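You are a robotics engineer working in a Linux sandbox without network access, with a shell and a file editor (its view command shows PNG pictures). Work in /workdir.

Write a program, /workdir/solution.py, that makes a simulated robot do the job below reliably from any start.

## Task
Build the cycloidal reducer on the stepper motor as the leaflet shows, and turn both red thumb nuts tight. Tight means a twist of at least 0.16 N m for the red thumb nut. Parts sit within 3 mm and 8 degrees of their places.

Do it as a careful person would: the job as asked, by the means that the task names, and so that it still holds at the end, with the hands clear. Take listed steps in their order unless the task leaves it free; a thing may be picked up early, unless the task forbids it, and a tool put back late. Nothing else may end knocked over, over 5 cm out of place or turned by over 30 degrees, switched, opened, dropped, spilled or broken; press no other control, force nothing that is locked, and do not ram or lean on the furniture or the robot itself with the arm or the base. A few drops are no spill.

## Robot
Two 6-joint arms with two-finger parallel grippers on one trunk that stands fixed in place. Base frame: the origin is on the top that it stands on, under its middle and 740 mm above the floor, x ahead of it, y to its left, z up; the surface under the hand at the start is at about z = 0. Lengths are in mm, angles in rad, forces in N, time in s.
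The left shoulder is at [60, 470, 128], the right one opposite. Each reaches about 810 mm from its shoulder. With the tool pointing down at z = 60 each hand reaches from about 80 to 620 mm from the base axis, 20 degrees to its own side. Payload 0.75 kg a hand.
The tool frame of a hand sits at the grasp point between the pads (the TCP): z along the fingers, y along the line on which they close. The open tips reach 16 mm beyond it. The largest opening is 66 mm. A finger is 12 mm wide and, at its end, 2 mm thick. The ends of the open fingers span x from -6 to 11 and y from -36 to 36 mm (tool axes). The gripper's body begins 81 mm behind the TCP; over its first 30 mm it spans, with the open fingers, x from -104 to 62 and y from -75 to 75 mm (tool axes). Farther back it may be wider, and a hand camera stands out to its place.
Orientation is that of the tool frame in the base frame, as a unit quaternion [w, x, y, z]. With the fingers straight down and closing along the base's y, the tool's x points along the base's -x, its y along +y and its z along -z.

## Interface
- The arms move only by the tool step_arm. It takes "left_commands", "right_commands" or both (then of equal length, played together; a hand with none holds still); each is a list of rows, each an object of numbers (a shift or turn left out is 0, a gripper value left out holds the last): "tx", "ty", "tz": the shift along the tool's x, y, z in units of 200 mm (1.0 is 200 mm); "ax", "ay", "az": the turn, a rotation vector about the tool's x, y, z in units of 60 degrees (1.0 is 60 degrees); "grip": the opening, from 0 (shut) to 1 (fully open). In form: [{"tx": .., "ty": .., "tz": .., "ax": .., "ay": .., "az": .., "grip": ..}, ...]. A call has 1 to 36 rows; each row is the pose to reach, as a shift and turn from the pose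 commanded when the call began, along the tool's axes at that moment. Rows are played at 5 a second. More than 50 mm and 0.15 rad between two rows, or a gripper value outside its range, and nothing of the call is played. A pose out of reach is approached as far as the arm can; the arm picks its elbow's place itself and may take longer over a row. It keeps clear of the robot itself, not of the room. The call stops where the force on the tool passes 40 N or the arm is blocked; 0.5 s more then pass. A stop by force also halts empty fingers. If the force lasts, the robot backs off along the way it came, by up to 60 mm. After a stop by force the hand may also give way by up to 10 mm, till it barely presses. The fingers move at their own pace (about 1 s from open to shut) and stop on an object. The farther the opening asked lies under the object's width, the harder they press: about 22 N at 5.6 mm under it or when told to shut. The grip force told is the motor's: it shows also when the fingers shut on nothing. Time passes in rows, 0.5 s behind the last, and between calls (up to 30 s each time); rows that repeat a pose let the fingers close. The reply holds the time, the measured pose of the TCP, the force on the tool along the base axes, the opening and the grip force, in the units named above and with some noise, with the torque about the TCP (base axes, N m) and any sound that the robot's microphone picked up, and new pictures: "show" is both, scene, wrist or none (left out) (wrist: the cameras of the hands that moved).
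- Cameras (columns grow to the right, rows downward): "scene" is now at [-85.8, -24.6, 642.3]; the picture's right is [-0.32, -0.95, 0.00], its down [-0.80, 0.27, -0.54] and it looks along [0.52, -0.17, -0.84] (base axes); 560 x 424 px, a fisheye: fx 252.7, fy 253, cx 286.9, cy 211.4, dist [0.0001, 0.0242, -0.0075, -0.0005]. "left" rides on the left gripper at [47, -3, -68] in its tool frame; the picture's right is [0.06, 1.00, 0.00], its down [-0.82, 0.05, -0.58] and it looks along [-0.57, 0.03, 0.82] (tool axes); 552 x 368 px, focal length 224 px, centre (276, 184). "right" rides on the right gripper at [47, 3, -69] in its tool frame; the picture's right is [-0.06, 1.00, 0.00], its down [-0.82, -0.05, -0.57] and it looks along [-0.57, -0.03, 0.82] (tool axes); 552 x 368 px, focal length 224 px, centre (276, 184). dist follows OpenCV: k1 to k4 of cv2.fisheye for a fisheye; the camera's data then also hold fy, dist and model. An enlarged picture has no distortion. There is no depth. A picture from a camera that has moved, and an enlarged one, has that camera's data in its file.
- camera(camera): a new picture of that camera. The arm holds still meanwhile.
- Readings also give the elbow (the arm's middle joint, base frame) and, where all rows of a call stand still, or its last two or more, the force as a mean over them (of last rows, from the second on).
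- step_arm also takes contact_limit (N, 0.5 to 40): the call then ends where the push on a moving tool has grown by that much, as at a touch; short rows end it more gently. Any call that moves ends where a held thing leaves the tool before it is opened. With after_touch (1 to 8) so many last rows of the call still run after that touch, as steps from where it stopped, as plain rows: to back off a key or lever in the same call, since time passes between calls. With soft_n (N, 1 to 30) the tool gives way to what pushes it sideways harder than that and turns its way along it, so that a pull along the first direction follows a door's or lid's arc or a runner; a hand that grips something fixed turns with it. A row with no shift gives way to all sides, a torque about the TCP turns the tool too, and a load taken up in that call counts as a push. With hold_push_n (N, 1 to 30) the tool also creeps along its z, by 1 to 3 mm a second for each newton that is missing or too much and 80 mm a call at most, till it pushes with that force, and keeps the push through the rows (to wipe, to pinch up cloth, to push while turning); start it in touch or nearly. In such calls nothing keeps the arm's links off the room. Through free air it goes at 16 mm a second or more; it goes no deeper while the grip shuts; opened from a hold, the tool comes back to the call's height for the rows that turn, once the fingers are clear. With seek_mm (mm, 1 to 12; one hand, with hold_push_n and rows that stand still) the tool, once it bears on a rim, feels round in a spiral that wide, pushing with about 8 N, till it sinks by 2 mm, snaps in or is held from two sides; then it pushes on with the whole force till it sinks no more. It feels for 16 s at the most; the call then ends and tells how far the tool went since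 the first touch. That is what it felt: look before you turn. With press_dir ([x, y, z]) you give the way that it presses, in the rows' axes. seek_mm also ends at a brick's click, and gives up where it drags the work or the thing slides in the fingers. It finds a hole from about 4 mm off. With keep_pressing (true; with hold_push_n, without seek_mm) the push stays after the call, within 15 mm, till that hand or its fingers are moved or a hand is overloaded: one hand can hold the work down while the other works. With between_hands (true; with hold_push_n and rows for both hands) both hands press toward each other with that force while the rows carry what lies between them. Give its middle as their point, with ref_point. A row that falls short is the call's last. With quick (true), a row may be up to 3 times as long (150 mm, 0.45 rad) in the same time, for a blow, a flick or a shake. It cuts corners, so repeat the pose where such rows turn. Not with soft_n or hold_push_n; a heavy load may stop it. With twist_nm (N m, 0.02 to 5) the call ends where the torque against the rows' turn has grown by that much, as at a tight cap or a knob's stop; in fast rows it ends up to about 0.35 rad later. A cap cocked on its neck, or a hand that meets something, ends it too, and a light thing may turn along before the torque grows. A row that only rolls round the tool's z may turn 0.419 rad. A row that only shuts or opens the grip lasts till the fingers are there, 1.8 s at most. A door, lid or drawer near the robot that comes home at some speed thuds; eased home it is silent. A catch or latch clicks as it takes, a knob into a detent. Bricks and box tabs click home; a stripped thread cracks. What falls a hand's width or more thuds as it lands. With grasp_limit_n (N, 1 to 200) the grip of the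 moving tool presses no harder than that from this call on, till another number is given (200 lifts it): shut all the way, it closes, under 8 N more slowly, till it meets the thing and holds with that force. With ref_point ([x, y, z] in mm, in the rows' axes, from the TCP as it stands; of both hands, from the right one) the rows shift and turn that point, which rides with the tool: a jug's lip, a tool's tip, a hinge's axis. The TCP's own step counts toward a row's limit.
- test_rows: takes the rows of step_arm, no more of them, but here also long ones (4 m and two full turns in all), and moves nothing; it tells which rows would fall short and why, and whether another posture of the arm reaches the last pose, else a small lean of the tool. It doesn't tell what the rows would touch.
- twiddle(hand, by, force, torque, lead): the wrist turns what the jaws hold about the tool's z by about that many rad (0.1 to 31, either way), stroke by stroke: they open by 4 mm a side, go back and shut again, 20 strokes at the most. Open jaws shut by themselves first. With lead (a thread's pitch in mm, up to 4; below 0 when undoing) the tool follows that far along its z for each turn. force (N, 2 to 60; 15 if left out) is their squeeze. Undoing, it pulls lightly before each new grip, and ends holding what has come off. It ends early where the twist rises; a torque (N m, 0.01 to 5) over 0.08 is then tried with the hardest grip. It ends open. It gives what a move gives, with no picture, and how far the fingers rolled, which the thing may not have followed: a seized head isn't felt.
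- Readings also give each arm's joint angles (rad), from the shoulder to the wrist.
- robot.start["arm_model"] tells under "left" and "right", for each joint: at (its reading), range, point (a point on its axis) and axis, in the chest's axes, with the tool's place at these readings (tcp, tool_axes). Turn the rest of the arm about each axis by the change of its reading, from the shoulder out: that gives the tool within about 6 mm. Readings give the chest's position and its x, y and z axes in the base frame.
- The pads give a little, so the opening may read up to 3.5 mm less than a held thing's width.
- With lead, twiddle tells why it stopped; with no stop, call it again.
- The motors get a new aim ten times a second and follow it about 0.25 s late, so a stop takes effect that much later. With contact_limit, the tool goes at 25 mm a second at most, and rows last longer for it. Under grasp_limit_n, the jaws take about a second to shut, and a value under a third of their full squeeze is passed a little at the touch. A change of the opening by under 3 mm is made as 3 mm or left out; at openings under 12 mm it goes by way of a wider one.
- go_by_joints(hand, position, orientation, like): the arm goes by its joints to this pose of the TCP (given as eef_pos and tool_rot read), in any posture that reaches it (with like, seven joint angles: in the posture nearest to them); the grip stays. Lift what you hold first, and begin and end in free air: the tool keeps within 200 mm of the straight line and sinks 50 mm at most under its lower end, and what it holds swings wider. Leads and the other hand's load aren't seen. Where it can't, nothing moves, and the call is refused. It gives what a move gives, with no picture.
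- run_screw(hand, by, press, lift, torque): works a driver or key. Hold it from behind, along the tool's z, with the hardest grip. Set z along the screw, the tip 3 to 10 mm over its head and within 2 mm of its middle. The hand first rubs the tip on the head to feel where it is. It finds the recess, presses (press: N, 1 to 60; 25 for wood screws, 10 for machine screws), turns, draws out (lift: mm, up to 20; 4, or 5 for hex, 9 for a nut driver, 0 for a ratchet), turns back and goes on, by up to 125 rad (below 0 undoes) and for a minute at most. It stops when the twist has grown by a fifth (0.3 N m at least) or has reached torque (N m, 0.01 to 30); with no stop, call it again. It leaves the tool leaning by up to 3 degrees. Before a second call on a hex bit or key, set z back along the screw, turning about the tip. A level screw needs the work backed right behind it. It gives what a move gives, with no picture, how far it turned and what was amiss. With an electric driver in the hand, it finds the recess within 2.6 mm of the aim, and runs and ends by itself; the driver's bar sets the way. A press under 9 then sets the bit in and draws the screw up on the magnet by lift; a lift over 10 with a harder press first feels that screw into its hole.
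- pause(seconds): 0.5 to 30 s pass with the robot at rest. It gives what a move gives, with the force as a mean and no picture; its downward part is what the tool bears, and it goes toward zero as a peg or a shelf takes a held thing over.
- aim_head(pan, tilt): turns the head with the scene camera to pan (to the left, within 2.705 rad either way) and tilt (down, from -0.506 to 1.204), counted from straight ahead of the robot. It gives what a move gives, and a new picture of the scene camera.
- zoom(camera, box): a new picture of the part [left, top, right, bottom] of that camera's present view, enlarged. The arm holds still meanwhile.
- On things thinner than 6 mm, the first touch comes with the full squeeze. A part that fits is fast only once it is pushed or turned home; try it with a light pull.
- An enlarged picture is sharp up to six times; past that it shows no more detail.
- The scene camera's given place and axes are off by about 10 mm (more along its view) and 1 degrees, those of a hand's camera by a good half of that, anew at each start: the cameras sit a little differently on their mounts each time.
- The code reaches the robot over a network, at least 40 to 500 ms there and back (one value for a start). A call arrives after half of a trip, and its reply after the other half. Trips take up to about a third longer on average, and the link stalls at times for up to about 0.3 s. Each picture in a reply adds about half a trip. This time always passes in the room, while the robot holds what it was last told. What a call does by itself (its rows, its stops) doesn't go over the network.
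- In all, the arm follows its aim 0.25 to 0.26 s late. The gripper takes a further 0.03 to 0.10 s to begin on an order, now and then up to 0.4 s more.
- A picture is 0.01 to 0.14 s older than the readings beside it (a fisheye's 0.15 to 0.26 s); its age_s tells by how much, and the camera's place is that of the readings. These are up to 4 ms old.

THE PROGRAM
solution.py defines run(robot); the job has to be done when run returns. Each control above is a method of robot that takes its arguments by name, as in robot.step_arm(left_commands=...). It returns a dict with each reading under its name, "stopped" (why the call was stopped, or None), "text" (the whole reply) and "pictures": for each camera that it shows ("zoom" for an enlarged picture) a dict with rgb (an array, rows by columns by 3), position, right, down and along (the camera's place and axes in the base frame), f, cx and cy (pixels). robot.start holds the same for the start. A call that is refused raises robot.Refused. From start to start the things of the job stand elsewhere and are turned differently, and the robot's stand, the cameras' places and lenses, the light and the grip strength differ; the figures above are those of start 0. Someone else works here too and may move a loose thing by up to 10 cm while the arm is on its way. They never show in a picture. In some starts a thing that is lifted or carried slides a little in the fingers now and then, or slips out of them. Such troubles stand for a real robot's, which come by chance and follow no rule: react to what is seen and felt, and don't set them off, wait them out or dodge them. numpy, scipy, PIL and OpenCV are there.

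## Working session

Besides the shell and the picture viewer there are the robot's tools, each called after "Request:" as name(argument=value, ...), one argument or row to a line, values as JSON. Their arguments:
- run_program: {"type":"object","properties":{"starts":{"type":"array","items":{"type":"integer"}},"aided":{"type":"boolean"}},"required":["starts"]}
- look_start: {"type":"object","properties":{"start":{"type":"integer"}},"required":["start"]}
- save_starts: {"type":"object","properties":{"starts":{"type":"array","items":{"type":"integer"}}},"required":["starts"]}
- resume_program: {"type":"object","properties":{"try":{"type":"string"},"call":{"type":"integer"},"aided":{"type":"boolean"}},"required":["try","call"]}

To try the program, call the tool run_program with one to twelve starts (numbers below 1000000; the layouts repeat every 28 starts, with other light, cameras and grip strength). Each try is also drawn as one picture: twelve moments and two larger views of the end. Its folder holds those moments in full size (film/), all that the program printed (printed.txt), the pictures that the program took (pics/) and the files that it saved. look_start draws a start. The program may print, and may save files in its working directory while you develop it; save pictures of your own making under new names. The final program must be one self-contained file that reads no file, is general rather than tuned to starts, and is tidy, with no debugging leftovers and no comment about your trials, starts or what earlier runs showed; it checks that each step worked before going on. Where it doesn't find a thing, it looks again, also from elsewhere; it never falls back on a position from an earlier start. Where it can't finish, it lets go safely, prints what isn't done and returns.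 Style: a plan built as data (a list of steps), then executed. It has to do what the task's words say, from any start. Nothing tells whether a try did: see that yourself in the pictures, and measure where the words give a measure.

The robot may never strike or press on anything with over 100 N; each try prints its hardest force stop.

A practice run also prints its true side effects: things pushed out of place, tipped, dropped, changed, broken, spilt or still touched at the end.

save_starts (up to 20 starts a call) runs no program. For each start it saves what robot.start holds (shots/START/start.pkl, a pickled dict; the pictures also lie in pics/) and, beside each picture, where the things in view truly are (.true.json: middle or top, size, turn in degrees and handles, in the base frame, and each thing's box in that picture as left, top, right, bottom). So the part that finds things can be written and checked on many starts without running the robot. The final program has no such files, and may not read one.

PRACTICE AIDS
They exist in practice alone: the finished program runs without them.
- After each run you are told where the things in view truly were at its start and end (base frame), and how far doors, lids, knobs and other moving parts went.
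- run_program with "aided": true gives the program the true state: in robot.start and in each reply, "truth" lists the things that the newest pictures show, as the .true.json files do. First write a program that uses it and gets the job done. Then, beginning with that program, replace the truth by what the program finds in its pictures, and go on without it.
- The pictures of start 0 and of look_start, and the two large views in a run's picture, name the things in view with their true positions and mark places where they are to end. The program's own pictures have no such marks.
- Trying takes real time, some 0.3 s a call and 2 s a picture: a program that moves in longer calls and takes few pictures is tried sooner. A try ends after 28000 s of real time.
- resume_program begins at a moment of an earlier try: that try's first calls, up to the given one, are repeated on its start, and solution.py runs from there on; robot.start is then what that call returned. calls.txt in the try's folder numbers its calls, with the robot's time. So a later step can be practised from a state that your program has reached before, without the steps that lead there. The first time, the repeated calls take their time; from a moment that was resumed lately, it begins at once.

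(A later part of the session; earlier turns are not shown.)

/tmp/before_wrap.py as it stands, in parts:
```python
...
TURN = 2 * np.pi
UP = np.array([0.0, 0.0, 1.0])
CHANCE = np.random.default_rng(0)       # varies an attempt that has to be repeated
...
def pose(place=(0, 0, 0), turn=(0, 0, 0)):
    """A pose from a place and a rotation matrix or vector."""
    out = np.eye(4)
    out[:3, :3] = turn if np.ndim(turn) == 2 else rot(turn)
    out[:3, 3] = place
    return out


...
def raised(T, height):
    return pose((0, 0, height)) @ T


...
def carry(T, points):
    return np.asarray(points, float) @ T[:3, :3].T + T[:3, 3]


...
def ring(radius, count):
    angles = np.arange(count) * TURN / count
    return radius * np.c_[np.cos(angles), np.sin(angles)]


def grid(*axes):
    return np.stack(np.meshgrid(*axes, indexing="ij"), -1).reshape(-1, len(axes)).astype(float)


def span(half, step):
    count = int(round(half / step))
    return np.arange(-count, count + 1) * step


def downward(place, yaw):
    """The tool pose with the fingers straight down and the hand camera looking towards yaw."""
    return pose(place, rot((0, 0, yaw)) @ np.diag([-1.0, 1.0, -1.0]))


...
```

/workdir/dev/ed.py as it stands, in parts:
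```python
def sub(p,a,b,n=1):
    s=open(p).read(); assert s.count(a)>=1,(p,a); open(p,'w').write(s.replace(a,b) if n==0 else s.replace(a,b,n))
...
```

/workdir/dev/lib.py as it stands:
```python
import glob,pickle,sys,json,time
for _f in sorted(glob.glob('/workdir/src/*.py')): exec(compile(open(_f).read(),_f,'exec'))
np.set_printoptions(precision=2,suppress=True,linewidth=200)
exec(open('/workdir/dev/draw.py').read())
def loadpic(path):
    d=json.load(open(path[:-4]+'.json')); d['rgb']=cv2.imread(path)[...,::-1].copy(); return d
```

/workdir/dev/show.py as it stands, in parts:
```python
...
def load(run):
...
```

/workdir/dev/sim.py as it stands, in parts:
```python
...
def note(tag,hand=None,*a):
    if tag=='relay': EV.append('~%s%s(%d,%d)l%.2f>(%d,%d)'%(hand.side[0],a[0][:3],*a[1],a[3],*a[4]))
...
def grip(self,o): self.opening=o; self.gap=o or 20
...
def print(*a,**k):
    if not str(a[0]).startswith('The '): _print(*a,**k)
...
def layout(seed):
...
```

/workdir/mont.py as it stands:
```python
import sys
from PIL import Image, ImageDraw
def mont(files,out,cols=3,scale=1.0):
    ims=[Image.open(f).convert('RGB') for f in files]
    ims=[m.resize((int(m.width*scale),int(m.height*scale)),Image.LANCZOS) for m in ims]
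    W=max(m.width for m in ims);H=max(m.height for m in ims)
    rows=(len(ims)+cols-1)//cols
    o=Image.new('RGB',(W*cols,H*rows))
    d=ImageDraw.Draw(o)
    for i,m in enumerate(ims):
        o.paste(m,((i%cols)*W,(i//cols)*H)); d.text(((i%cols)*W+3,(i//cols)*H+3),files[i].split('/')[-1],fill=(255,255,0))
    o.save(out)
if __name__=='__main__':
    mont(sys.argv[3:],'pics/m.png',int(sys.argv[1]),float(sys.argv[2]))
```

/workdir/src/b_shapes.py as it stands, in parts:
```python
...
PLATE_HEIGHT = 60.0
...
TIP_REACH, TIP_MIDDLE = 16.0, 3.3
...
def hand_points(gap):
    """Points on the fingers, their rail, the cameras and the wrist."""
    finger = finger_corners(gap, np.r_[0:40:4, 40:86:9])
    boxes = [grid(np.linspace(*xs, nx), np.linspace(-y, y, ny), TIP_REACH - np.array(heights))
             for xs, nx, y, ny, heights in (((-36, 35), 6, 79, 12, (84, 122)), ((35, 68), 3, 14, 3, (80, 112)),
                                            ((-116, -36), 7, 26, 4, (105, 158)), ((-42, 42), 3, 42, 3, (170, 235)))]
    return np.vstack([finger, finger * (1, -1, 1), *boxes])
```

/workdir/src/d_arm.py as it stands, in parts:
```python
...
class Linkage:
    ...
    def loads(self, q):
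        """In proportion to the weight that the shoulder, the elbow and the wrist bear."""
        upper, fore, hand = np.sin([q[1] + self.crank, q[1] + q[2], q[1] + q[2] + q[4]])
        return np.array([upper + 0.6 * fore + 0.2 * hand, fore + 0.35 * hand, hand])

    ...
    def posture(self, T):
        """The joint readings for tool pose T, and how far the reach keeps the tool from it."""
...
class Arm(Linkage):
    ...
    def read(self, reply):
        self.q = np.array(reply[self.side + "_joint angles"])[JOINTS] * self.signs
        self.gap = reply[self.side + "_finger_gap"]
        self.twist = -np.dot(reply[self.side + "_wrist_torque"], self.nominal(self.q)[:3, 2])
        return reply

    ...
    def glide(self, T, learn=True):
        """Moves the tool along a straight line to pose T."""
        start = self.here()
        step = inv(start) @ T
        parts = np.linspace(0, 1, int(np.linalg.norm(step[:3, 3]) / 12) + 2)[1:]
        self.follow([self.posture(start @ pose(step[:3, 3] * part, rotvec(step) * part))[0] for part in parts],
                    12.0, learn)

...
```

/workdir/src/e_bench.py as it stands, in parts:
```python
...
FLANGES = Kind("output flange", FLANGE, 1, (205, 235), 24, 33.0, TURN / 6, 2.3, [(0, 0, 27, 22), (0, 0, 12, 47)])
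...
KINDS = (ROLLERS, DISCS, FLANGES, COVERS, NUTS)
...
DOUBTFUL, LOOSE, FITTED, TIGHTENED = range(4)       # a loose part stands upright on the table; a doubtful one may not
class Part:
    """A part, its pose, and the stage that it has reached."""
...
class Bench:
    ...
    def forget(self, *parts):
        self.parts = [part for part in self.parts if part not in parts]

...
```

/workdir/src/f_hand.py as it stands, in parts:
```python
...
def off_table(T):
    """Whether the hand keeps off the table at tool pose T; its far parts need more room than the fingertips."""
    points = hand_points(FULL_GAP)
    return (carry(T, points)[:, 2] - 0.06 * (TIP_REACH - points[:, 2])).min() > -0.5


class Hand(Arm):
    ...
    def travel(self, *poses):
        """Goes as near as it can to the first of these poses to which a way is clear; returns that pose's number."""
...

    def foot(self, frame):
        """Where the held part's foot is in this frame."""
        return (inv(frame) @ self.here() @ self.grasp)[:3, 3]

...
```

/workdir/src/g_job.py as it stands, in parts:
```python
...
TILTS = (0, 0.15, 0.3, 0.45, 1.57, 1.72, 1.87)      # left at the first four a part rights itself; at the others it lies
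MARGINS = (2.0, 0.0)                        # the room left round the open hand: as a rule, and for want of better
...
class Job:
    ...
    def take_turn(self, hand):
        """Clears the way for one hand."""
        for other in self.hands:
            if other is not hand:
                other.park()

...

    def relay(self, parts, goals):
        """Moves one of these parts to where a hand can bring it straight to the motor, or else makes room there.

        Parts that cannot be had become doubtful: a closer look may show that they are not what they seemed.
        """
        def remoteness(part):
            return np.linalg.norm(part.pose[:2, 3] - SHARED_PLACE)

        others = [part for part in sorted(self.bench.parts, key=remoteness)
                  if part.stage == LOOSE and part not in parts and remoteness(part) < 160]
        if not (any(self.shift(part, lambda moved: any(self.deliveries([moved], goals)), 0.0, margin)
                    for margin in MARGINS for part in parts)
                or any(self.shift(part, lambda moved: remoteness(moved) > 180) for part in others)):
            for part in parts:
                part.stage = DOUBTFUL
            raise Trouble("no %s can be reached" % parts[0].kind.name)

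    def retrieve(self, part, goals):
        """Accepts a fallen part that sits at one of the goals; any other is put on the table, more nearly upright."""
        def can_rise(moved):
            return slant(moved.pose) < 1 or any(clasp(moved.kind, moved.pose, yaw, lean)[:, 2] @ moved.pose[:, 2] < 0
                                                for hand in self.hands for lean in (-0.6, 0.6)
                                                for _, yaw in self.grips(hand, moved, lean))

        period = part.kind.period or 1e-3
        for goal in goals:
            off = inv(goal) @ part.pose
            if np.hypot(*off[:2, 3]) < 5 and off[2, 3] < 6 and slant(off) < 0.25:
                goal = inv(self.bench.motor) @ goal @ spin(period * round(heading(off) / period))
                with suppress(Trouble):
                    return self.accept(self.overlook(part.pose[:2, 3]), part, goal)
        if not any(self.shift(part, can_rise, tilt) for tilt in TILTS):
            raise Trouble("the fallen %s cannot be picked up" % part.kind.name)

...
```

View /workdir/pics/m.png

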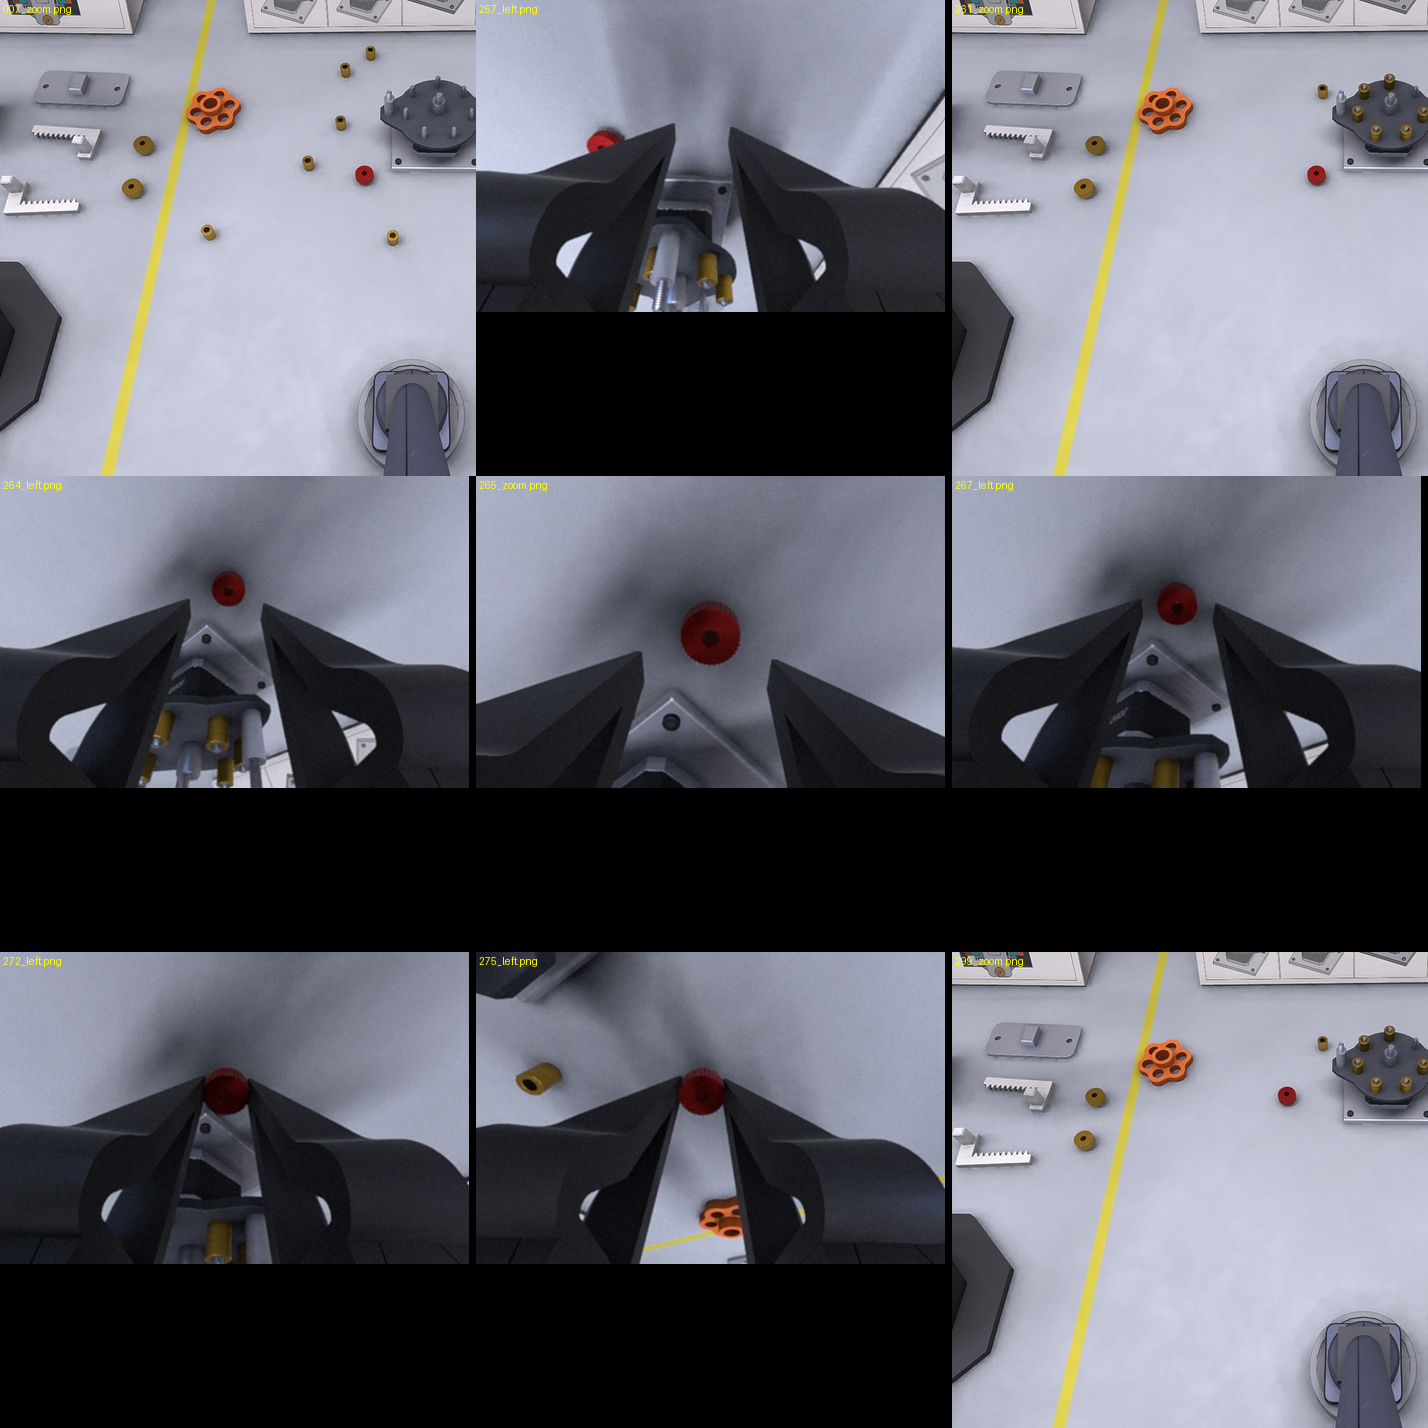

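```bash
cd /workdir; python3 mont.py 2 1 runs/047_start53/pics/484_right.png runs/047_start53/pics/485_zoom.png runs/047_start53/pics/459_left.png runs/047_start53/pics/460_zoom.png
```

```text
(no output)
```

View /workdir/pics/m.png

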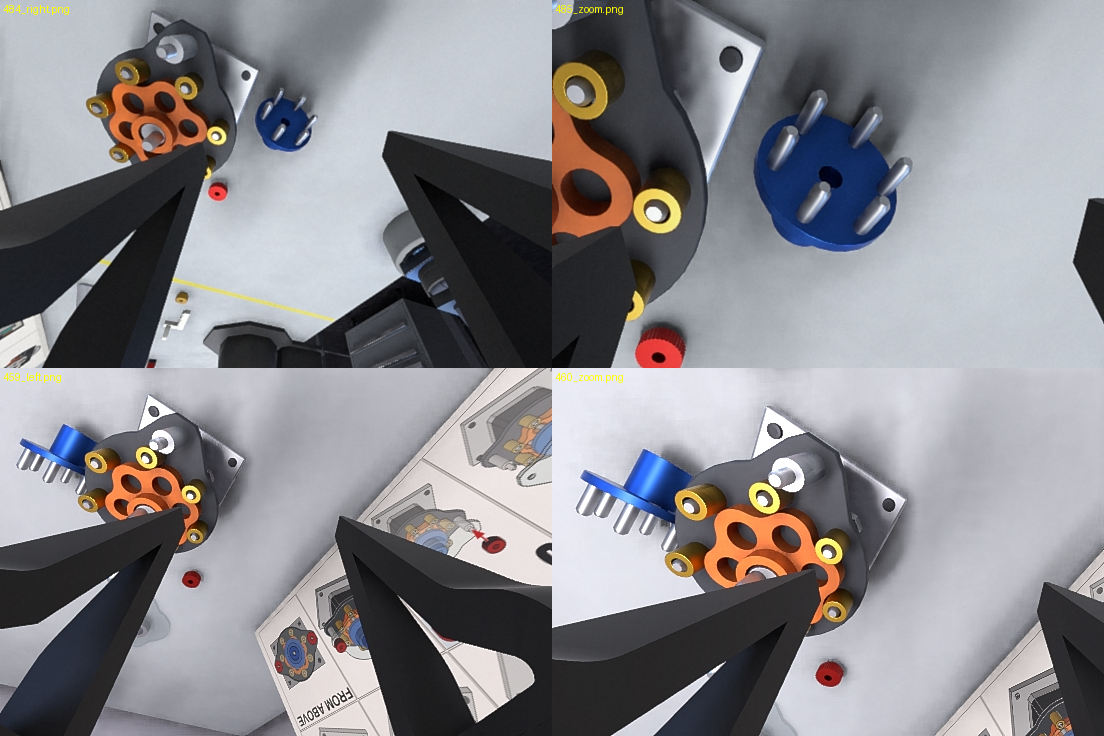

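```bash
cd /workdir; for r in 026 030 033 037 039 041 042 043 044 045 047; do for d in runs/${r}_start*; do [ -f $d/log.txt ] || continue; n=$(grep -c "STOPPED.*held thing left" $d/log.txt); m=$(grep -c "TROUBLE.*is not in the" $d/log.txt); echo -n "${d##*/}:$n/$m "; done; echo; done; echo; for d in runs/03[379]_* runs/04[27]_*; do grep -H -A12 "STOPPED.*held thing left" $d/log.txt | grep -E "parts |found" | head -2 | cut -c1-200; done; cat src/d_arm.py
```

```text
026_start4:0/0 026_start6:0/0 026_start7:0/0 026_start8:0/0 
030_start10:0/0 
033_start28:0/0 033_start29:0/0 033_start30:0/0 033_start31:0/0 033_start32:0/0 033_start33:0/0 033_start34:0/0 033_start35:0/0 033_start36:0/0 033_start37:3/0 
037_start66:1/0 037_start67:0/0 037_start68:0/0 037_start69:0/0 037_start84:0/0 037_start85:0/0 037_start86:0/0 037_start87:0/0 037_start88:0/0 037_start89:0/0 037_start90:0/0 037_start91:0/0 
039_start112:0/0 039_start113:0/0 039_start114:0/0 039_start115:0/0 039_start116:0/0 039_start117:1/0 039_start92:0/0 039_start93:0/0 039_start94:0/0 039_start95:0/0 039_start96:0/0 039_start97:0/0 

042_start16:0/0 042_start17:0/0 042_start21:0/0 042_start23:0/0 042_start45:0/0 



047_start123:0/0 047_start125:0/0 047_start127:0/0 047_start25:0/0 047_start53:1/0 

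runs/033_start37/log.txt-[168] parts rol(386,125) rol(302,160) rol(183,85) red(161,0) lob(165,-68) out(65,-216) red(283,-328) cov(354,-216)
runs/033_start37/log.txt-[272] parts red(161,0) lob(170,-64) out(65,-216) red(283,-328) cov(354,-216)
runs/037_start66/log.txt-[378] parts red?(397,-35) red?(290,-360) cov?(376,-125)
runs/037_start66/log.txt-[382] r found cover [ 377.56 -127.11    8.22] slant 1 F [-8.1 -8.2 -3.7] gap 65.6
runs/039_start117/log.txt-[404] parts red(337,7) red(149,-66) cov?(274,-312)
runs/039_start117/log.txt-[407] r found cover [ 275.98 -314.15    8.39] slant 1 F [2.1 0.7 3.5] gap 66.0
runs/047_start53/log.txt-[387] parts out?(251,-39) red(283,66) red(394,-132) cov(355,-263)
runs/047_start53/log.txt-[390] r found output flange [254.91 -44.83  20.16] slant 120 F [ -4.2 -11.3  -3.1] gap 66.0

# ---------------------------------------------------------------- arms

JOINTS = [0, 1, 3, 4, 5, 6]
JOINT_AXES = np.eye(3)[[2, 1, 1, 2, 1, 2]]
STICKY = np.array([True, True, True, False, False, True])       # joints that rest while their command does
FULL_GAP = 66.0
LEAST_BEND = 0.25       # of the elbow
ROOM_BEHIND = 45.0      # how far the upper arm may swing out sideways behind its shoulder


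class Linkage:
    """The geometry of one arm, and what its pictures have told about its errors.

    The errors are the shoulder's shift (3), the joints' offsets (6), their sag (3), and the
    camera's shift (3) and turn (3) on its mount.
    """

    def __init__(self, start, side):
        model = start["arm_model"][side]
        shoulder, elbow, wrist = np.array(model["point"])[[1, 3, 5]]
        self.shoulder = shoulder + start["chest position"]
        self.limits = np.array(model["range"])[JOINTS] + (0.08, -0.08)
        bones = np.diff([shoulder, elbow, wrist, model["tcp"]], axis=0)
        self.upper, self.fore, self.hand = np.linalg.norm(bones, axis=1)
        self.signs = np.where(JOINT_AXES[:, 2], np.sign(model["axis"][0][2]), 1)
        q = np.array(model["at"])[JOINTS] * self.signs
        upper = rot(-q[1] * JOINT_AXES[1]) @ rot(-q[0] * UP) @ (elbow - shoulder)
        self.crank = np.arctan2(upper[0], upper[2])
        self.links = np.array([0 * UP, upper * (1, 0, 1), self.fore * UP, 0 * UP, self.hand * UP, 0 * UP])
        self.given_mount = inv(self.nominal(q)) @ View(start["pictures"][side]).pose
        self.forget()

    def forget(self):
        self.errors = np.zeros(18)
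        self.doubt = np.diag(np.square([12, 12, 2] + [0.035] * 6 + [0.008] * 3 + [8] * 3 + [0.012] * 3))

    def nominal(self, q):
        """The tool's pose as the robot reckons it."""
        place, axes = self.shoulder, np.eye(3)
        for angle, axis, link in zip(q, JOINT_AXES, self.links):
            axes = axes @ rot(angle * axis)
            place = place + axes @ link
        return pose(place, axes)

    def loads(self, q):
        """In proportion to the weight that the shoulder, the elbow and the wrist bear."""
        upper, fore, hand = np.sin([q[1] + self.crank, q[1] + q[2], q[1] + q[2] + q[4]])
        return np.array([upper + 0.6 * fore + 0.2 * hand, fore + 0.35 * hand, hand])

    def deflection(self, q, errors):
        deflection = errors[3:9].copy()
        deflection[[1, 2, 4]] += errors[9:12] * self.loads(q)
        return deflection

    def tool(self, q, errors=None):
        """Where the tool truly is at these joint readings."""
        errors = self.errors if errors is None else errors
        return pose(errors[:3]) @ self.nominal(q + self.deflection(q, errors))

    def mount(self, errors=None):
        """The camera's pose in the tool's frame."""
        errors = self.errors if errors is None else errors
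        return pose(errors[12:15]) @ self.given_mount @ pose(turn=errors[15:18])

    def posture(self, T):
        """The joint readings for tool pose T, and how far the reach keeps the tool from it."""
        wrist = T[:3, 3] - self.hand * T[:3, 2] - self.shoulder - self.errors[:3]
        bearing, radius, height = np.arctan2(wrist[1], wrist[0]), np.hypot(*wrist[:2]), wrist[2]
        back = self.crank - np.arcsin(min(0.6, ROOM_BEHIND / self.upper / (abs(np.sin(bearing)) + 1e-6)))
        rise = height - self.upper * np.cos(back)
        nearest = self.upper * np.sin(back) + np.sqrt(max(self.fore ** 2 - rise ** 2, 0))
        longest = abs(self.upper + self.fore * np.exp(1j * LEAST_BEND))
        reached = np.clip(radius, nearest, np.sqrt(max(longest ** 2 - height ** 2, 0)))
        bend = np.arccos(np.clip((reached ** 2 + height ** 2 - self.upper ** 2 - self.fore ** 2)
                                 / (2 * self.upper * self.fore), -1, 1))
        lean = np.arctan2(reached, height) - np.angle(self.upper + self.fore * np.exp(1j * bend))
        rest = (rot(bearing * UP) @ rot((lean + bend) * JOINT_AXES[1])).T @ T[:3, :3]
        q = np.array([bearing, lean - self.crank, bend + self.crank, np.arctan2(rest[1, 2], rest[0, 2]),
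                      np.arccos(np.clip(rest[2, 2], -1, 1)), np.arctan2(rest[2, 1], -rest[2, 0])])
        q -= self.deflection(q - self.deflection(q, self.errors), self.errors)
        within = np.clip(q, *self.limits.T)
        return within, abs(radius - reached) + self.hand * abs(within - q).max()

    def learn(self, miss, noise):
        """A Kalman step that shrinks miss(errors).  It is not taken if the miss is absurd; tells whether it was."""
        errors = self.errors
        for _ in range(2):
            now = miss(errors)
            jacobian = np.array([miss(errors + 1e-4 * nudge) - now for nudge in np.eye(18)]).T / 1e-4
            surprise = now + jacobian @ (self.errors - errors)
            weight = np.linalg.inv(jacobian @ self.doubt @ jacobian.T + noise)
            gain = self.doubt @ jacobian.T @ weight
            errors = self.errors - gain @ surprise
        if surprise @ weight @ surprise > 60:
            return False
        self.errors, self.doubt = errors, self.doubt - gain @ jacobian @ self.doubt
        return True


class Arm(Linkage):
    """One arm, steered joint by joint.

    A joint stays put until its command leads it far enough to overcome friction and gravity.  These
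    leads, one for each sense, are added to the commands and refined by every free move.
    """

    def __init__(self, robot, side):
        super().__init__(robot.start, side)
        self.robot, self.side = robot, side
        self.read(robot.start)
        self.aim, self.in_step = self.q.copy(), False
        self.opening = FULL_GAP
        self.leads = np.array([[-4.5, -28, -16, -1, -1, -5], [4.5, -6, -1, 1, 1, 5]]) * 1e-3

    def read(self, reply):
        self.q = np.array(reply[self.side + "_joint angles"])[JOINTS] * self.signs
        self.gap = reply[self.side + "_finger_gap"]
        self.twist = -np.dot(reply[self.side + "_wrist_torque"], self.nominal(self.q)[:3, 2])
        return reply

    def here(self):
        return self.tool(self.q)

    def eye(self):
        return self.here() @ self.mount()

    def ask(self, control, **arguments):
        try:
            return getattr(self.robot, control)(**arguments)
        except self.robot.Refused as refusal:
            raise Trouble("the %s arm refused to move: %s" % (self.side, refusal))

    def jump(self, q):
        """Goes to q in one go through free air; after that the commanded pose is known exactly."""
        T = self.nominal(q)
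        x, y, z, w = Rotation.from_matrix(T[:3, :3]).as_quat().tolist()
        self.read(self.ask("go_by_joints", hand=self.side, position=T[:3, 3].tolist(), orientation=[w, x, y, z],
                           like=np.insert(q * self.signs, 2, 0).tolist()))
        self.aim, self.in_step = q.copy(), True

    def play(self, aims):
        """Commands these joint angles, one set a row."""
        rows, start = [], inv(self.nominal(self.aim))
        for aim in aims:
            step = start @ self.nominal(aim)
            values = [*step[:3, 3] / 200, *rotvec(step) / (np.pi / 3), self.opening / FULL_GAP]
            rows.append(dict(zip(("tx", "ty", "tz", "ax", "ay", "az", "grip"), map(float, values))))
        reply = self.read(self.ask("step_arm", **{self.side + "_commands": rows}))
        self.aim, self.in_step = np.array(aims[-1]), self.in_step and not reply["stopped"]

    def regain_step(self):
        """After a stop the commanded pose is only roughly known; this sets it to where the arm is."""
        if not self.in_step:
            self.jump(self.q + self.lead(self.q, np.zeros(6)))

    def grip(self, opening):
        self.opening = float(np.clip(opening, 0, FULL_GAP))
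        self.play([self.aim] * 2)

    def rows_between(self, a, b, shift, turn):
        """How many rows of at most this shift and turn lead from posture a to posture b."""
        probes = [self.nominal(q) for q in np.linspace(a, b, 5)]
        steps = [vector(inv(before) @ after) for before, after in zip(probes, probes[1:])]
        return 4 * max(max(np.linalg.norm(step[:3]) / shift, np.linalg.norm(step[3:]) / turn) for step in steps)

    def follow(self, corners, pace=30.0, learn=True):
        """Drives the joints straight from corner to corner, by at most pace mm a row."""
        path = [self.q]
        for corner in corners:
            path += list(np.linspace(path[-1], corner, int(self.rows_between(path[-1], corner, pace, 0.125)) + 2)[1:])
        path = np.array(path)
        aim, senses, rows = self.aim, np.zeros(6), []
        for before, q in zip(path, path[1:]):
            senses = np.where(abs(q - before) > 1e-4, np.sign(q - before), senses) * (np.ptp(path, axis=0) > 0.0011)
            last, aim = aim, np.where((senses == 0) & STICKY, aim, q + self.lead(q, senses))
            count = int(self.rows_between(last, aim, 46.0, 0.14)) + 1
            rows += [(between, q) for between in np.linspace(last, aim, count + 1)[1:]]
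        rows += rows[-1:] * (2 if len(rows) > 4 else 1)
        for first in range(0, len(rows), 24):
            aims, expected = zip(*rows[first:first + 24])
            self.play(aims)
            behind = self.nominal(expected[-1]) - self.nominal(self.q)
            if not self.in_step or np.linalg.norm(behind[:2, 3]) > 15:
                self.in_step = False
                raise Trouble("the %s arm was stopped on its way" % self.side)
        if learn:
            short = np.clip(path[-1] - self.q, -0.012, 0.012)
            stuck = abs(self.q - path[0]) < 0.0025
            for row, sense in enumerate((-1, 1)):
                self.leads[row] += short * np.where(STICKY, (senses == sense) * np.where(stuck, 0.7, 0.35), 0.15)

    def lead(self, q, senses):
        """How far the commands have to lead the joints; lifting the shoulder takes more at long reach."""
        leads = self.leads.copy()
        leads[0, 1] *= 0.14 + 0.86 * self.loads(q)[0]
        return leads.mean(0) + senses * (leads[1] - leads[0]) / 2

    def glide(self, T, learn=True):
        """Moves the tool along a straight line to pose T."""
        start = self.here()
        step = inv(start) @ T
        parts = np.linspace(0, 1, int(np.linalg.norm(step[:3, 3]) / 12) + 2)[1:]
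        self.follow([self.posture(start @ pose(step[:3, 3] * part, rotvec(step) * part))[0] for part in parts],
                    12.0, learn)

    def steer(self, point, targets, rolls, depth=0.0, learn=False):
        """Leads a point of the tool's frame through targets of one height, as exactly as the arm can.

        The wrist aims it and takes these rolls, and the shoulder alone lowers it; the stickier joints stay
        as they are.  The shoulder goes on by depth, so that the point sinks in or else presses lightly.
        """
        q, used, corners = self.q.copy(), [1, 3, 4], []
        for target, roll in zip(targets, rolls):
            q[5] = roll
            for _ in range(2):
                now = carry(self.tool(q), point)
                nudged = [carry(self.tool(q + 1e-4 * nudge), point) for nudge in np.eye(6)[used]]
                jacobian = (np.array(nudged) - now).T / 1e-4
                q[used] += np.linalg.solve(jacobian, target - now)
            corners.append(q.copy())
        corners = np.array(corners[:1] + corners)
        drop = (self.q[1] - q[1]) * jacobian[2, 0] + depth
        corners[:, 1] = self.q[1]
        corners[1:, 1] -= drop / jacobian[2, 0] * (abs(drop) > 1)
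        self.follow(corners, pace=6.0, learn=learn)
```

```bash
cd /workdir; cat dev/resume.py dev/x5.py dev/ed.py src/h_plan.py build.py; cat dev/x9.py; cat dev/head.py | head -70
```

```text
# resume.py RUN STEP -> dev/_r.py ; prints call number (relative to that run's own first call if it was a resume)
import sys,glob,pickle
d=glob.glob('/workdir/runs/%03d_*'%int(sys.argv[1]))[0]; k=int(sys.argv[2])
n,blob=pickle.load(open(d+'/states.pkl','rb'))[k]; L=pickle.load(open(d+'/log.pkl','rb'))[1]
st=dict(L[0][2])
if 'arm_model' not in st or len(sys.argv)>3:
    st=dict(pickle.load(open(glob.glob('/workdir/runs/%03d_*/log.pkl'%int(sys.argv[3]))[0],'rb'))[1][0][2])
st['pictures']={c:{**p,'rgb':p['rgb'][:4,:4].copy()} for c,p in st['pictures'].items()}
total=len(open(d+'/calls.txt').read().strip().split('\n')); base=int(open(d+'/calls.txt').read().strip().split('\n')[-1].split()[0])-(len(L)-1)
open('/workdir/dev/_r.py','w').write('RESUME=(%d,%r,%r)\n'%(k,blob,pickle.dumps(st))); print(d,'call',n+base)
_run=run; _init=Job.__init__
def print(*a,**k):
    import builtins
    if k or not str(a[0]).startswith('Trouble'): builtins.print(*a,**k)
def run(robot):
    robot=Spy(robot)
    if 'RESUME' in globals():
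        robot.start=pickle.loads(RESUME[2])
        def init(s,r): _init(s,r); restore(s,RESUME[1])
        Job.__init__=init
    try: _run(robot)
    except Exception:
        import traceback; print(traceback.format_exc()[-400:])
    save()
def sub(p,a,b,n=1):
    s=open(p).read(); assert s.count(a)>=1,(p,a); open(p,'w').write(s.replace(a,b) if n==0 else s.replace(a,b,n))
def cut(p,a,b,new):
    s=open(p).read(); i=s.index(a); j=s.index(b,i) if b else len(s); open(p,'w').write(s[:i]+new+s[j:])
A,B,C,D,E,F,G=['/workdir/src/%s.py'%n for n in 'a_geom b_shapes c_vision d_arm e_bench f_hand g_job'.split()]


# ---------------------------------------------------------------- the plan

# A step's action is repeated while something is left of it.  It brings parts of one kind to a stage, at these places
# on the motor.  gates: the heights of a part's foot at which it meets a guide, each with the kind of part that the
# guide belongs to; outward: how far a part with play is pushed away from the shaft.
Step = namedtuple("Step", "text action left kind stage places gates outward", defaults=[None, None, (), (), 0.0])

PLAN = [
    Step("find the motor, the leaflet and the parts", Job.get_bearings, Job.lost),
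    Step("let both hands learn where they truly are", Job.teach, Job.untaught),
    Step("slide the seven rollers onto the pins", Job.fit, Job.vacant, ROLLERS, FITTED,
         [pose((*pin, 0)) for pin in PINS], [(PIN_TOP, None)], 1.5),
    Step("set the lobed disc on the cam", Job.fit, Job.vacant, DISCS, FITTED,
         [pose((CAM_OFFSET, 0, 0), (0, 0, TURN / 12))], [(SHAFT_TOP, None), (CAM_TOP, None), (16, None)]),
    Step("set the output flange's pins into the disc", Job.fit, Job.vacant, FLANGES, FITTED,
         [pose((0, 0, 3), (0, 0, TURN / 12))], [(17, None), (9.8, DISCS)]),
    Step("lay the cover over the flange and the studs", Job.fit, Job.vacant, COVERS, FITTED,
         [pose((0, 0, 26))], [(50, FLANGES), (46, FLANGES), (STUD_TOP, None)]),
    Step("start both red thumb nuts on the studs", Job.fit, Job.vacant, NUTS, FITTED,
         [pose((*post, STUD_TOP - 1.4)) for post in POSTS], [(STUD_TOP, None)]),
    Step("turn both red thumb nuts tight", Job.tighten, Job.vacant, NUTS, TIGHTENED,
         [pose((*post, 30)) for post in POSTS]),
]


def run(robot):
    left = Job(robot).carry_out(PLAN)
    for step in left:
        print("Not done: %s." % step.text)
    if not left:
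        print("The reducer is built, and both nuts are tight.")
import glob,sys,re
t=''.join(open(f).read() for f in sorted(glob.glob('src/*.py')))
if len(sys.argv)==1: t=re.sub(r'(?m)^ *note\(.*\n','',t)
for f in sys.argv[1:]: t+=open(f).read()
open('solution.py','w').write(t.rstrip('\n')+'\n')
compile(t,'solution.py','exec')
_run9=run
DROP=dict(left=None,count=0,rng=None,kinds={})
_pick=Hand.pick; _play=Arm.play
def pick(self,part,yaw,lean):
    DROP['left']=None
    _pick(self,part,yaw,lean)
    rng=DROP['rng']; k=part.kind; n=DROP['kinds'].get(k.name,0)
    if part.stage==LOOSE and not lean and n<(2 if k in (ROLLERS,NUTS) else 1) and rng.random()<PROB[KINDS.index(k)]:
        DROP['left']=int(rng.integers(2,42))
def play(self,aims):
    if DROP['left'] is None or self.part is None or self.opening!=0 or self.part.stage!=LOOSE: return _play(self,aims)
    if DROP['left']>=len(aims): DROP['left']-=len(aims); return _play(self,aims)
    k=DROP['left']; DROP['left']=None; aims=list(aims); aims=(aims+aims[-1:]*3)[:k+3]
    rows,start=[],inv(self.nominal(self.aim))
    for i,aim in enumerate(aims):
        step=start@self.nominal(aim)
        rows.append(dict(zip(("tx","ty","tz","ax","ay","az","grip"),map(float,[*step[:3,3]/200,*rotvec(step)/(np.pi/3),(self.part.kind.width+5)/66*(i>=k)]))))
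    self.read(self.ask('step_arm',**{self.side+'_commands':rows})); self.aim=np.array(aims[-1])
    DROP['kinds'][self.part.kind.name]=DROP['kinds'].get(self.part.kind.name,0)+1
    say('DROP',self.part.kind.name,self.foot(np.eye(4)),'motor',self.bench.motor[:2,3])
    _play(self,[self.aim]*2); self.in_step=False
Hand.pick=pick; Arm.play=play
PROB=(0.2,0.4,0.5,0.5,0.7)
def run(robot):
    DROP['rng']=np.random.default_rng(int(abs(robot.start['left_eef_pos'][0])*1000+abs(robot.start['right_eef_pos'][1])*10))
    _run9(robot)

import pickle, time
np.set_printoptions(precision=2,suppress=True,linewidth=200)
LOG=[]; SPY=[None]; FITS=[]; _out=open('log.txt','w')
def say(*a):
    print('[%d]'%SPY[0].n,*a,file=_out,flush=True)
def truth(shape):
    names=[k.name for k in KINDS if k.shape is shape and k.period]
    if shape is MOTOR: names=['lobed disc','output flange']
    return ' '.join('T:%s%d/%d'%(t['name'][0],t['yaw'],t['tilt']) for t in (LOG[-1][2].get('truth') or []) if t['name'] in names and (shape is not MOTOR or t['centre'][2]>60))
STATES={}
def checkpoint(job,k):
    b=job.bench
    STATES[k]=(SPY[0].n,pickle.dumps(dict(motor=b.motor,sheet=b.sheet,border=b.border,head=job.head_error,parts=[(KINDS.index(p.kind),p.pose,p.stage,p.off) for p in b.parts],
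        hands=[{n:v for n,v in h.__dict__.items() if n not in('robot','bench','part')} for h in job.hands])))
    say('CHECKPOINT',k); pickle.dump(STATES,open('states.pkl','wb'))
def restore(job,blob):
    d=pickle.loads(blob); b=job.bench; b.motor,b.sheet,b.border,job.head_error=d['motor'],d['sheet'],d['border'],d['head']
    for k,T,f,*o in d['parts']: p=Part(KINDS[k],T); p.stage=int(f); p.off=o[0] if o else np.eye(4); b.parts.append(p)
    for h,v in zip(job.hands,d['hands']): h.__dict__.update(v); h.taught=True
def note(tag,hand=None,*a):
    if tag=='CHECKPOINT': return checkpoint(hand,sum(max(p.stage-1,0) for p in hand.bench.parts)) if all(h.taught for h in hand.hands) else 0
    if tag=='TROUBLE' and not isinstance(a[0],Trouble):
        import traceback; say('CRASH',traceback.format_exc())
    if tag=='world':
        T={(t['name'],)+tuple(int(v) for v in t['centre'])+(t.get('tilt'),) for l in LOG[-3:] for t in (l[2].get('truth') or []) if t['name'] in [k.name for k in KINDS]}
        return say('world',' '.join('%s(%d,%d,%d/%s)'%(t[0][:3],*t[1:]) for t in sorted(T)))
    if a and isinstance(a[0],Fit):
        f=a[0]; s='%.2f %d'%(f.share,f.hits)
        if len(a)>1:
            view,shape,T=a[1:4]; d=vector(inv(T)@view.pose@f.T); s+=' f%d d %s %s sd %s'%(view.f,d[:3],np.degrees(d[3:]),np.sqrt(np.diag(f.covariance))[:3])
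            FITS.append(dict(n=SPY[0].n,tag=tag,side=hand.side,pic=view.picture,pose=view.pose,T=f.T,prior=T,shape=[k for k,v in globals().items() if v is shape][0],tool=hand.here(),gap=hand.gap,q=hand.q,blockers=[(b if isinstance(b,Hull) else [k for k,v in globals().items() if v is b][0],B,m) and (b.planes if isinstance(b,Hull) else [k for k,v in globals().items() if v is b][0],B,m) for b,B,m in getattr(view,'blockers',[])]))
            if tag=='load': g=inv(hand.here())@view.pose@f.T; s+=' in-hand %s axis %s'%(g[:3,3],np.degrees(g[:2,2]))
        say(hand.side[0],tag,s,truth(a[2]) if len(a)>1 else '')
    elif hand is not None: say(hand.side[0],tag,*a,'F',hand.force,'gap',hand.gap)
    else: say(tag,*a)
_search=View.search
def _s(self,shape,T,blockers=(),*a,**k):
    self.blockers=blockers; return _search(self,shape,T,blockers,*a,**k)
View.search=_s
class Spy:
    def __init__(s,robot):
        s._r=robot; s.start=robot.start; s.Refused=robot.Refused; s.n=0; LOG.append(('start',{},robot.start)); SPY[0]=s
    def __getattr__(s,name):
        def call(**kw):
            r=getattr(s._r,name)(**kw); s.n+=1; LOG.append((name,kw,{k:v for k,v in r.items() if k!='pictures'}))
            for p in r.get('pictures',{}).values(): p['call']=s.n
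            if r.get('stopped'): say('%s STOPPED: %s'%(name,r['stopped']))
            extra=[l for l in r.get('text','').split('\n') if l and not l.startswith(('t:','stops so far','left','right','chest','head'))]
            if extra and name not in('camera','zoom','aim_head'): say(name,'TEXT',' | '.join(extra)[:400])
            return r
        return call
def save():
    pickle.dump((FITS,LOG),open('log.pkl','wb'))
_read=Arm.read
def _r(self,reply):
    self.force=np.array(reply[self.side+"_force"]); return _read(self,reply)
Arm.read=_r
```

```bash
cd /workdir
cp -r src dev/src_047
cat > /tmp/e1.py <<'EOF'
exec(open('/workdir/dev/ed.py').read())
sub(F,'''    def foot(self, frame):''','''    def push(self, T, shift):
        """Lowers the shut fingers to tool pose T, moves them along the table by this shift, and lifts them."""
        self.grip(0)
        self.travel(raised(T, 50))
        self.glide(T)
        self.glide(pose(shift) @ T, learn=False)
        self.glide(pose(0.8 * shift + 50 * UP) @ T, learn=False)

    def foot(self, frame):''')
sub(G,'''    def relay(self, parts, goals):''','''    def pushes(self, hand, part):
        """The ways in which shut fingers can push a part into the open: merit, hand, first tool pose and shift."""
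        body, middle = hand_points(0), part.middle() * (1, 1, 0)
        for way in np.c_[ring(1, 16), np.zeros(16)]:
            rooms = [self.bench.room(middle[None] + far * way, part) for far in range(0, 61, 15)]
            start, shift = middle - (part.kind.radius + 22) * way, (part.kind.radius + 47) * way
            for yaw, lean in grid(np.arange(12) * TURN / 12, span(0.6, 0.3)) if min(rooms) > rooms[0] - 1 else ():
                T = downward(start + 7 * UP, yaw) @ pose(turn=(0, -lean, 0)) @ pose((-TIP_MIDDLE, 0, -TIP_REACH))
                if off_table(T) and all(map(hand.reaches, (raised(T, 50), T, pose(shift) @ T))):
                    room = min(self.bench.room(carry(T, body) + share * shift, part if share else None)
                               for share in np.linspace(0, 1, 6))
                    if room > MARGINS[0]:
                        merit = min(rooms[-1], 60) + 2 * min(room, 10) - 10 * abs(lean) - abs(hand.posture(T)[0][5])
                        yield merit + CHANCE.normal(0, self.troubles), hand, T, shift

    def nudge(self, part):
        """Pushes a part that the fingers cannot get round out into the open; tells whether there was a way."""
        options = [option for hand in self.hands for option in self.pushes(hand, part)]
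        if not options or part.middle()[2] > PLATE_HEIGHT / 2:
            return False
        _, hand, T, shift = max(options, key=lambda option: option[0])
        note('nudge', hand, part.kind.name, part.middle(), T[:3, 3], T[:3, 2], shift)
        self.take_turn(hand)
        hand.push(T, shift)
        part.pose, part.stage = pose(0.7 * shift) @ part.pose, DOUBTFUL
        return True

    def relay(self, parts, goals):''')
sub(G,'''        if not any(self.shift(part, can_rise, tilt) for tilt in TILTS):''','''        if not (any(self.shift(part, can_rise, tilt) for tilt in TILTS) or self.nudge(part)):''')
EOF
python3 /tmp/e1.py
cat > dev/t48.py <<'EOF'
import sys
A=sys.argv[1:]; sys.argv=sys.argv[:1]; __name__='x'
exec(open('/workdir/dev/sim.py').read())
d=pickle.loads(pickle.load(open('/workdir/runs/047_start53/states.pkl','rb'))[8][1])
job=layout(0); b=job.bench; b.parts=[]; b.motor,b.sheet,b.border=d['motor'],d['sheet'],d['border']
for k,T,f,o in d['parts']:
    if k!=2: b.parts.append(Part(KINDS[k],T,f))
FITS=pickle.load(open('/workdir/runs/047_start53/log.pkl','rb'))[0]
for f in [f for f in FITS if f['tag']=='madeout']:
    T=f['pose']@f['T']; p=Part(FLANGES,T,DOUBTFUL); b.parts.append(p); t=time.time()
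    o=sorted([o for h in job.hands for o in job.pushes(h,p)],key=lambda o:-o[0])
    print(p.middle().round(),T[:3,2].round(2),len(o),'%.1fs'%(time.time()-t),[(round(m),h.side,T[:3,3].round(),T[:3,2].round(1),s.round()) for m,h,T,s in o[:1]])
    b.forget(p)
EOF
python3 dev/t48.py
```

```text
[255. -45.  20.] [-0.01  0.86 -0.5 ] 46 3.2s [(74, 'right', array([271., -96.,  22.]), array([ 0.3,  0.5, -0.8]), array([-28.,  68.,   0.]))]
[253. -44.  18.] [-0.01  0.86 -0.5 ] 49 3.3s [(74, 'right', array([268., -95.,  22.]), array([ 0.3,  0.5, -0.8]), array([-28.,  68.,   0.]))]
[254. -43.  20.] [-0.02  0.87 -0.5 ] 48 3.6s [(74, 'right', array([270., -94.,  22.]), array([ 0.3,  0.5, -0.8]), array([-28.,  68.,   0.]))]
[255. -43.  21.] [-0.01  0.87 -0.49] 48 3.5s [(74, 'right', array([270., -93.,  22.]), array([ 0.3,  0.5, -0.8]), array([-28.,  68.,   0.]))]
[255. -44.  20.] [-0.01  0.86 -0.51] 46 3.4s [(74, 'right', array([271., -95.,  22.]), array([ 0.3,  0.5, -0.8]), array([-28.,  68.,   0.]))]
[253. -45.  19.] [-0.01  0.87 -0.5 ] 51 3.1s [(74, 'right', array([268., -96.,  22.]), array([ 0.3,  0.5, -0.8]), array([-28.,  68.,   0.]))]
[256. -45.  20.] [-0.    0.87 -0.5 ] 46 3.1s [(74, 'right', array([271., -95.,  22.]), array([ 0.3,  0.5, -0.8]), array([-28.,  68.,   0.]))]
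[256. -44.  20.] [-0.    0.87 -0.5 ] 44 3.4s [(74, 'right', array([271., -94.,  22.]), array([ 0.3,  0.5, -0.8]), array([-28.,  68.,   0.]))]
[256. -43.  20.] [-0.    0.87 -0.5 ] 43 2.9s [(74, 'right', array([271., -94.,  22.]), array([ 0.3,  0.5, -0.8]), array([-28.,  68.,   0.]))]
[254. -43.  21.] [-0.    0.87 -0.49] 50 3.2s [(74, 'right', array([270., -93.,  22.]), array([ 0.3,  0.5, -0.8]), array([-28.,  68.,   0.]))]
```

```bash
cd /workdir; sed -i "s#d=glob.glob('/workdir/runs/%03d_\*'%int(sys.argv\[1\]))\[0\]#d=glob.glob('/workdir/runs/%s*'%sys.argv[1])[0]#" dev/resume.py; python3 dev/resume.py 047_start53 8; python3 build.py dev/head.py dev/_r.py dev/x5.py; tail -8 runs/047_start53/calls.txt | cut -c1-150
```

```text
/workdir/runs/047_start53 call 439
436 694.5 s step_arm
437 694.6 s camera
438 694.8 s zoom
439 694.9 s zoom
440 700.3 s step_arm
441 700.4 s camera
442 700.7 s zoom
443 715.2 s step_arm
```

Request:
resume_program(
  try="047_start53",
  call=439,
  aided=true,
)

```text
start 53: the program ran to its end; ended at 1637 s after 331 calls; force stops 0; side effects: none; picture: runs/048_start53/film.png
truly, at the start (base frame, mm): roller middle [350.0, 88.0, 8.0], turned 23.0 degrees; roller middle [291.0, 124.0, 8.0], turned -21.0 degrees; roller middle [435.0, 87.0, 8.0], turned 165.0 degrees; roller middle [280.0, -133.0, 8.0], turned 153.0 degrees; roller middle [464.0, 55.0, 8.0], turned 148.0 degrees; lobed disc middle [370.0, 250.0, 10.0], turned -163.0 degrees; output flange middle [68.0, -131.0, 24.0], turned -91.0 degrees; cover middle [353.0, -275.0, 8.0], turned 96.0 degrees; red thumb nut middle [275.0, 56.0, 7.0], turned -94.0 degrees; red thumb nut middle [388.0, -141.0, 7.0], turned -20.0 degrees; brass thumb nut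 middle [315.0, 325.0, 7.0], turned 90.0 degrees; brass thumb nut middle [255.0, 325.0, 7.0], turned 90.0 degrees; leaflet middle [604.0, 16.0, 133.0], turned -88.0 degrees; toothed rack middle [321.0, 425.0, 16.0], turned 86.0 degrees; cover plate middle [405.0, 425.0, 9.0], turned -2.0 degrees; toothed rack middle [245.0, 424.0, 16.0], turned -87.0 degrees
truly, at the end (base frame, mm): roller middle [295.0, -13.0, 68.0], turned -23.0 degrees; roller middle [354.0, 0.0, 68.0], turned 55.0 degrees; roller middle [321.0, 7.0, 68.0], turned -76.0 degrees; roller middle [369.0, -30.0, 68.0], turned 126.0 degrees; roller middle [321.0, -67.0, 68.0], turned -86.0 degrees; lobed disc middle [333.0, -29.0, 70.0], turned -61.0 degrees; output flange middle [331.0, -30.0, 87.0], turned -121.0 degrees; cover middle [443.0, -206.0, 8.0], turned 27.0 degrees; red thumb nut middle [275.0, 56.0, 7.0], turned -94.0 degrees; red thumb nut middle [388.0, -141.0, 7.0], turned -20.0 degrees; toothed rack middle [321.0, 425.0, 16.0], turned 86.0 degrees; toothed rack middle [245.0, 424.0, 16.0], turned -87.0 degrees; brass thumb nut middle [255.0, 325.0, 7.0], turned 90.0 degrees; brass thumb nut middle [315.0, 325.0, 7.0], turned 90.0 degrees; cover plate middle [405.0, 425.0, 9.0], turned -2.0 degrees; leaflet middle [594.0, 590.0, 133.0], turned -90.0 degrees
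Not done: lay the cover over the flange and the studs.
Not done: start both red thumb nuts on the studs.
Not done: turn both red thumb nuts tight.
```

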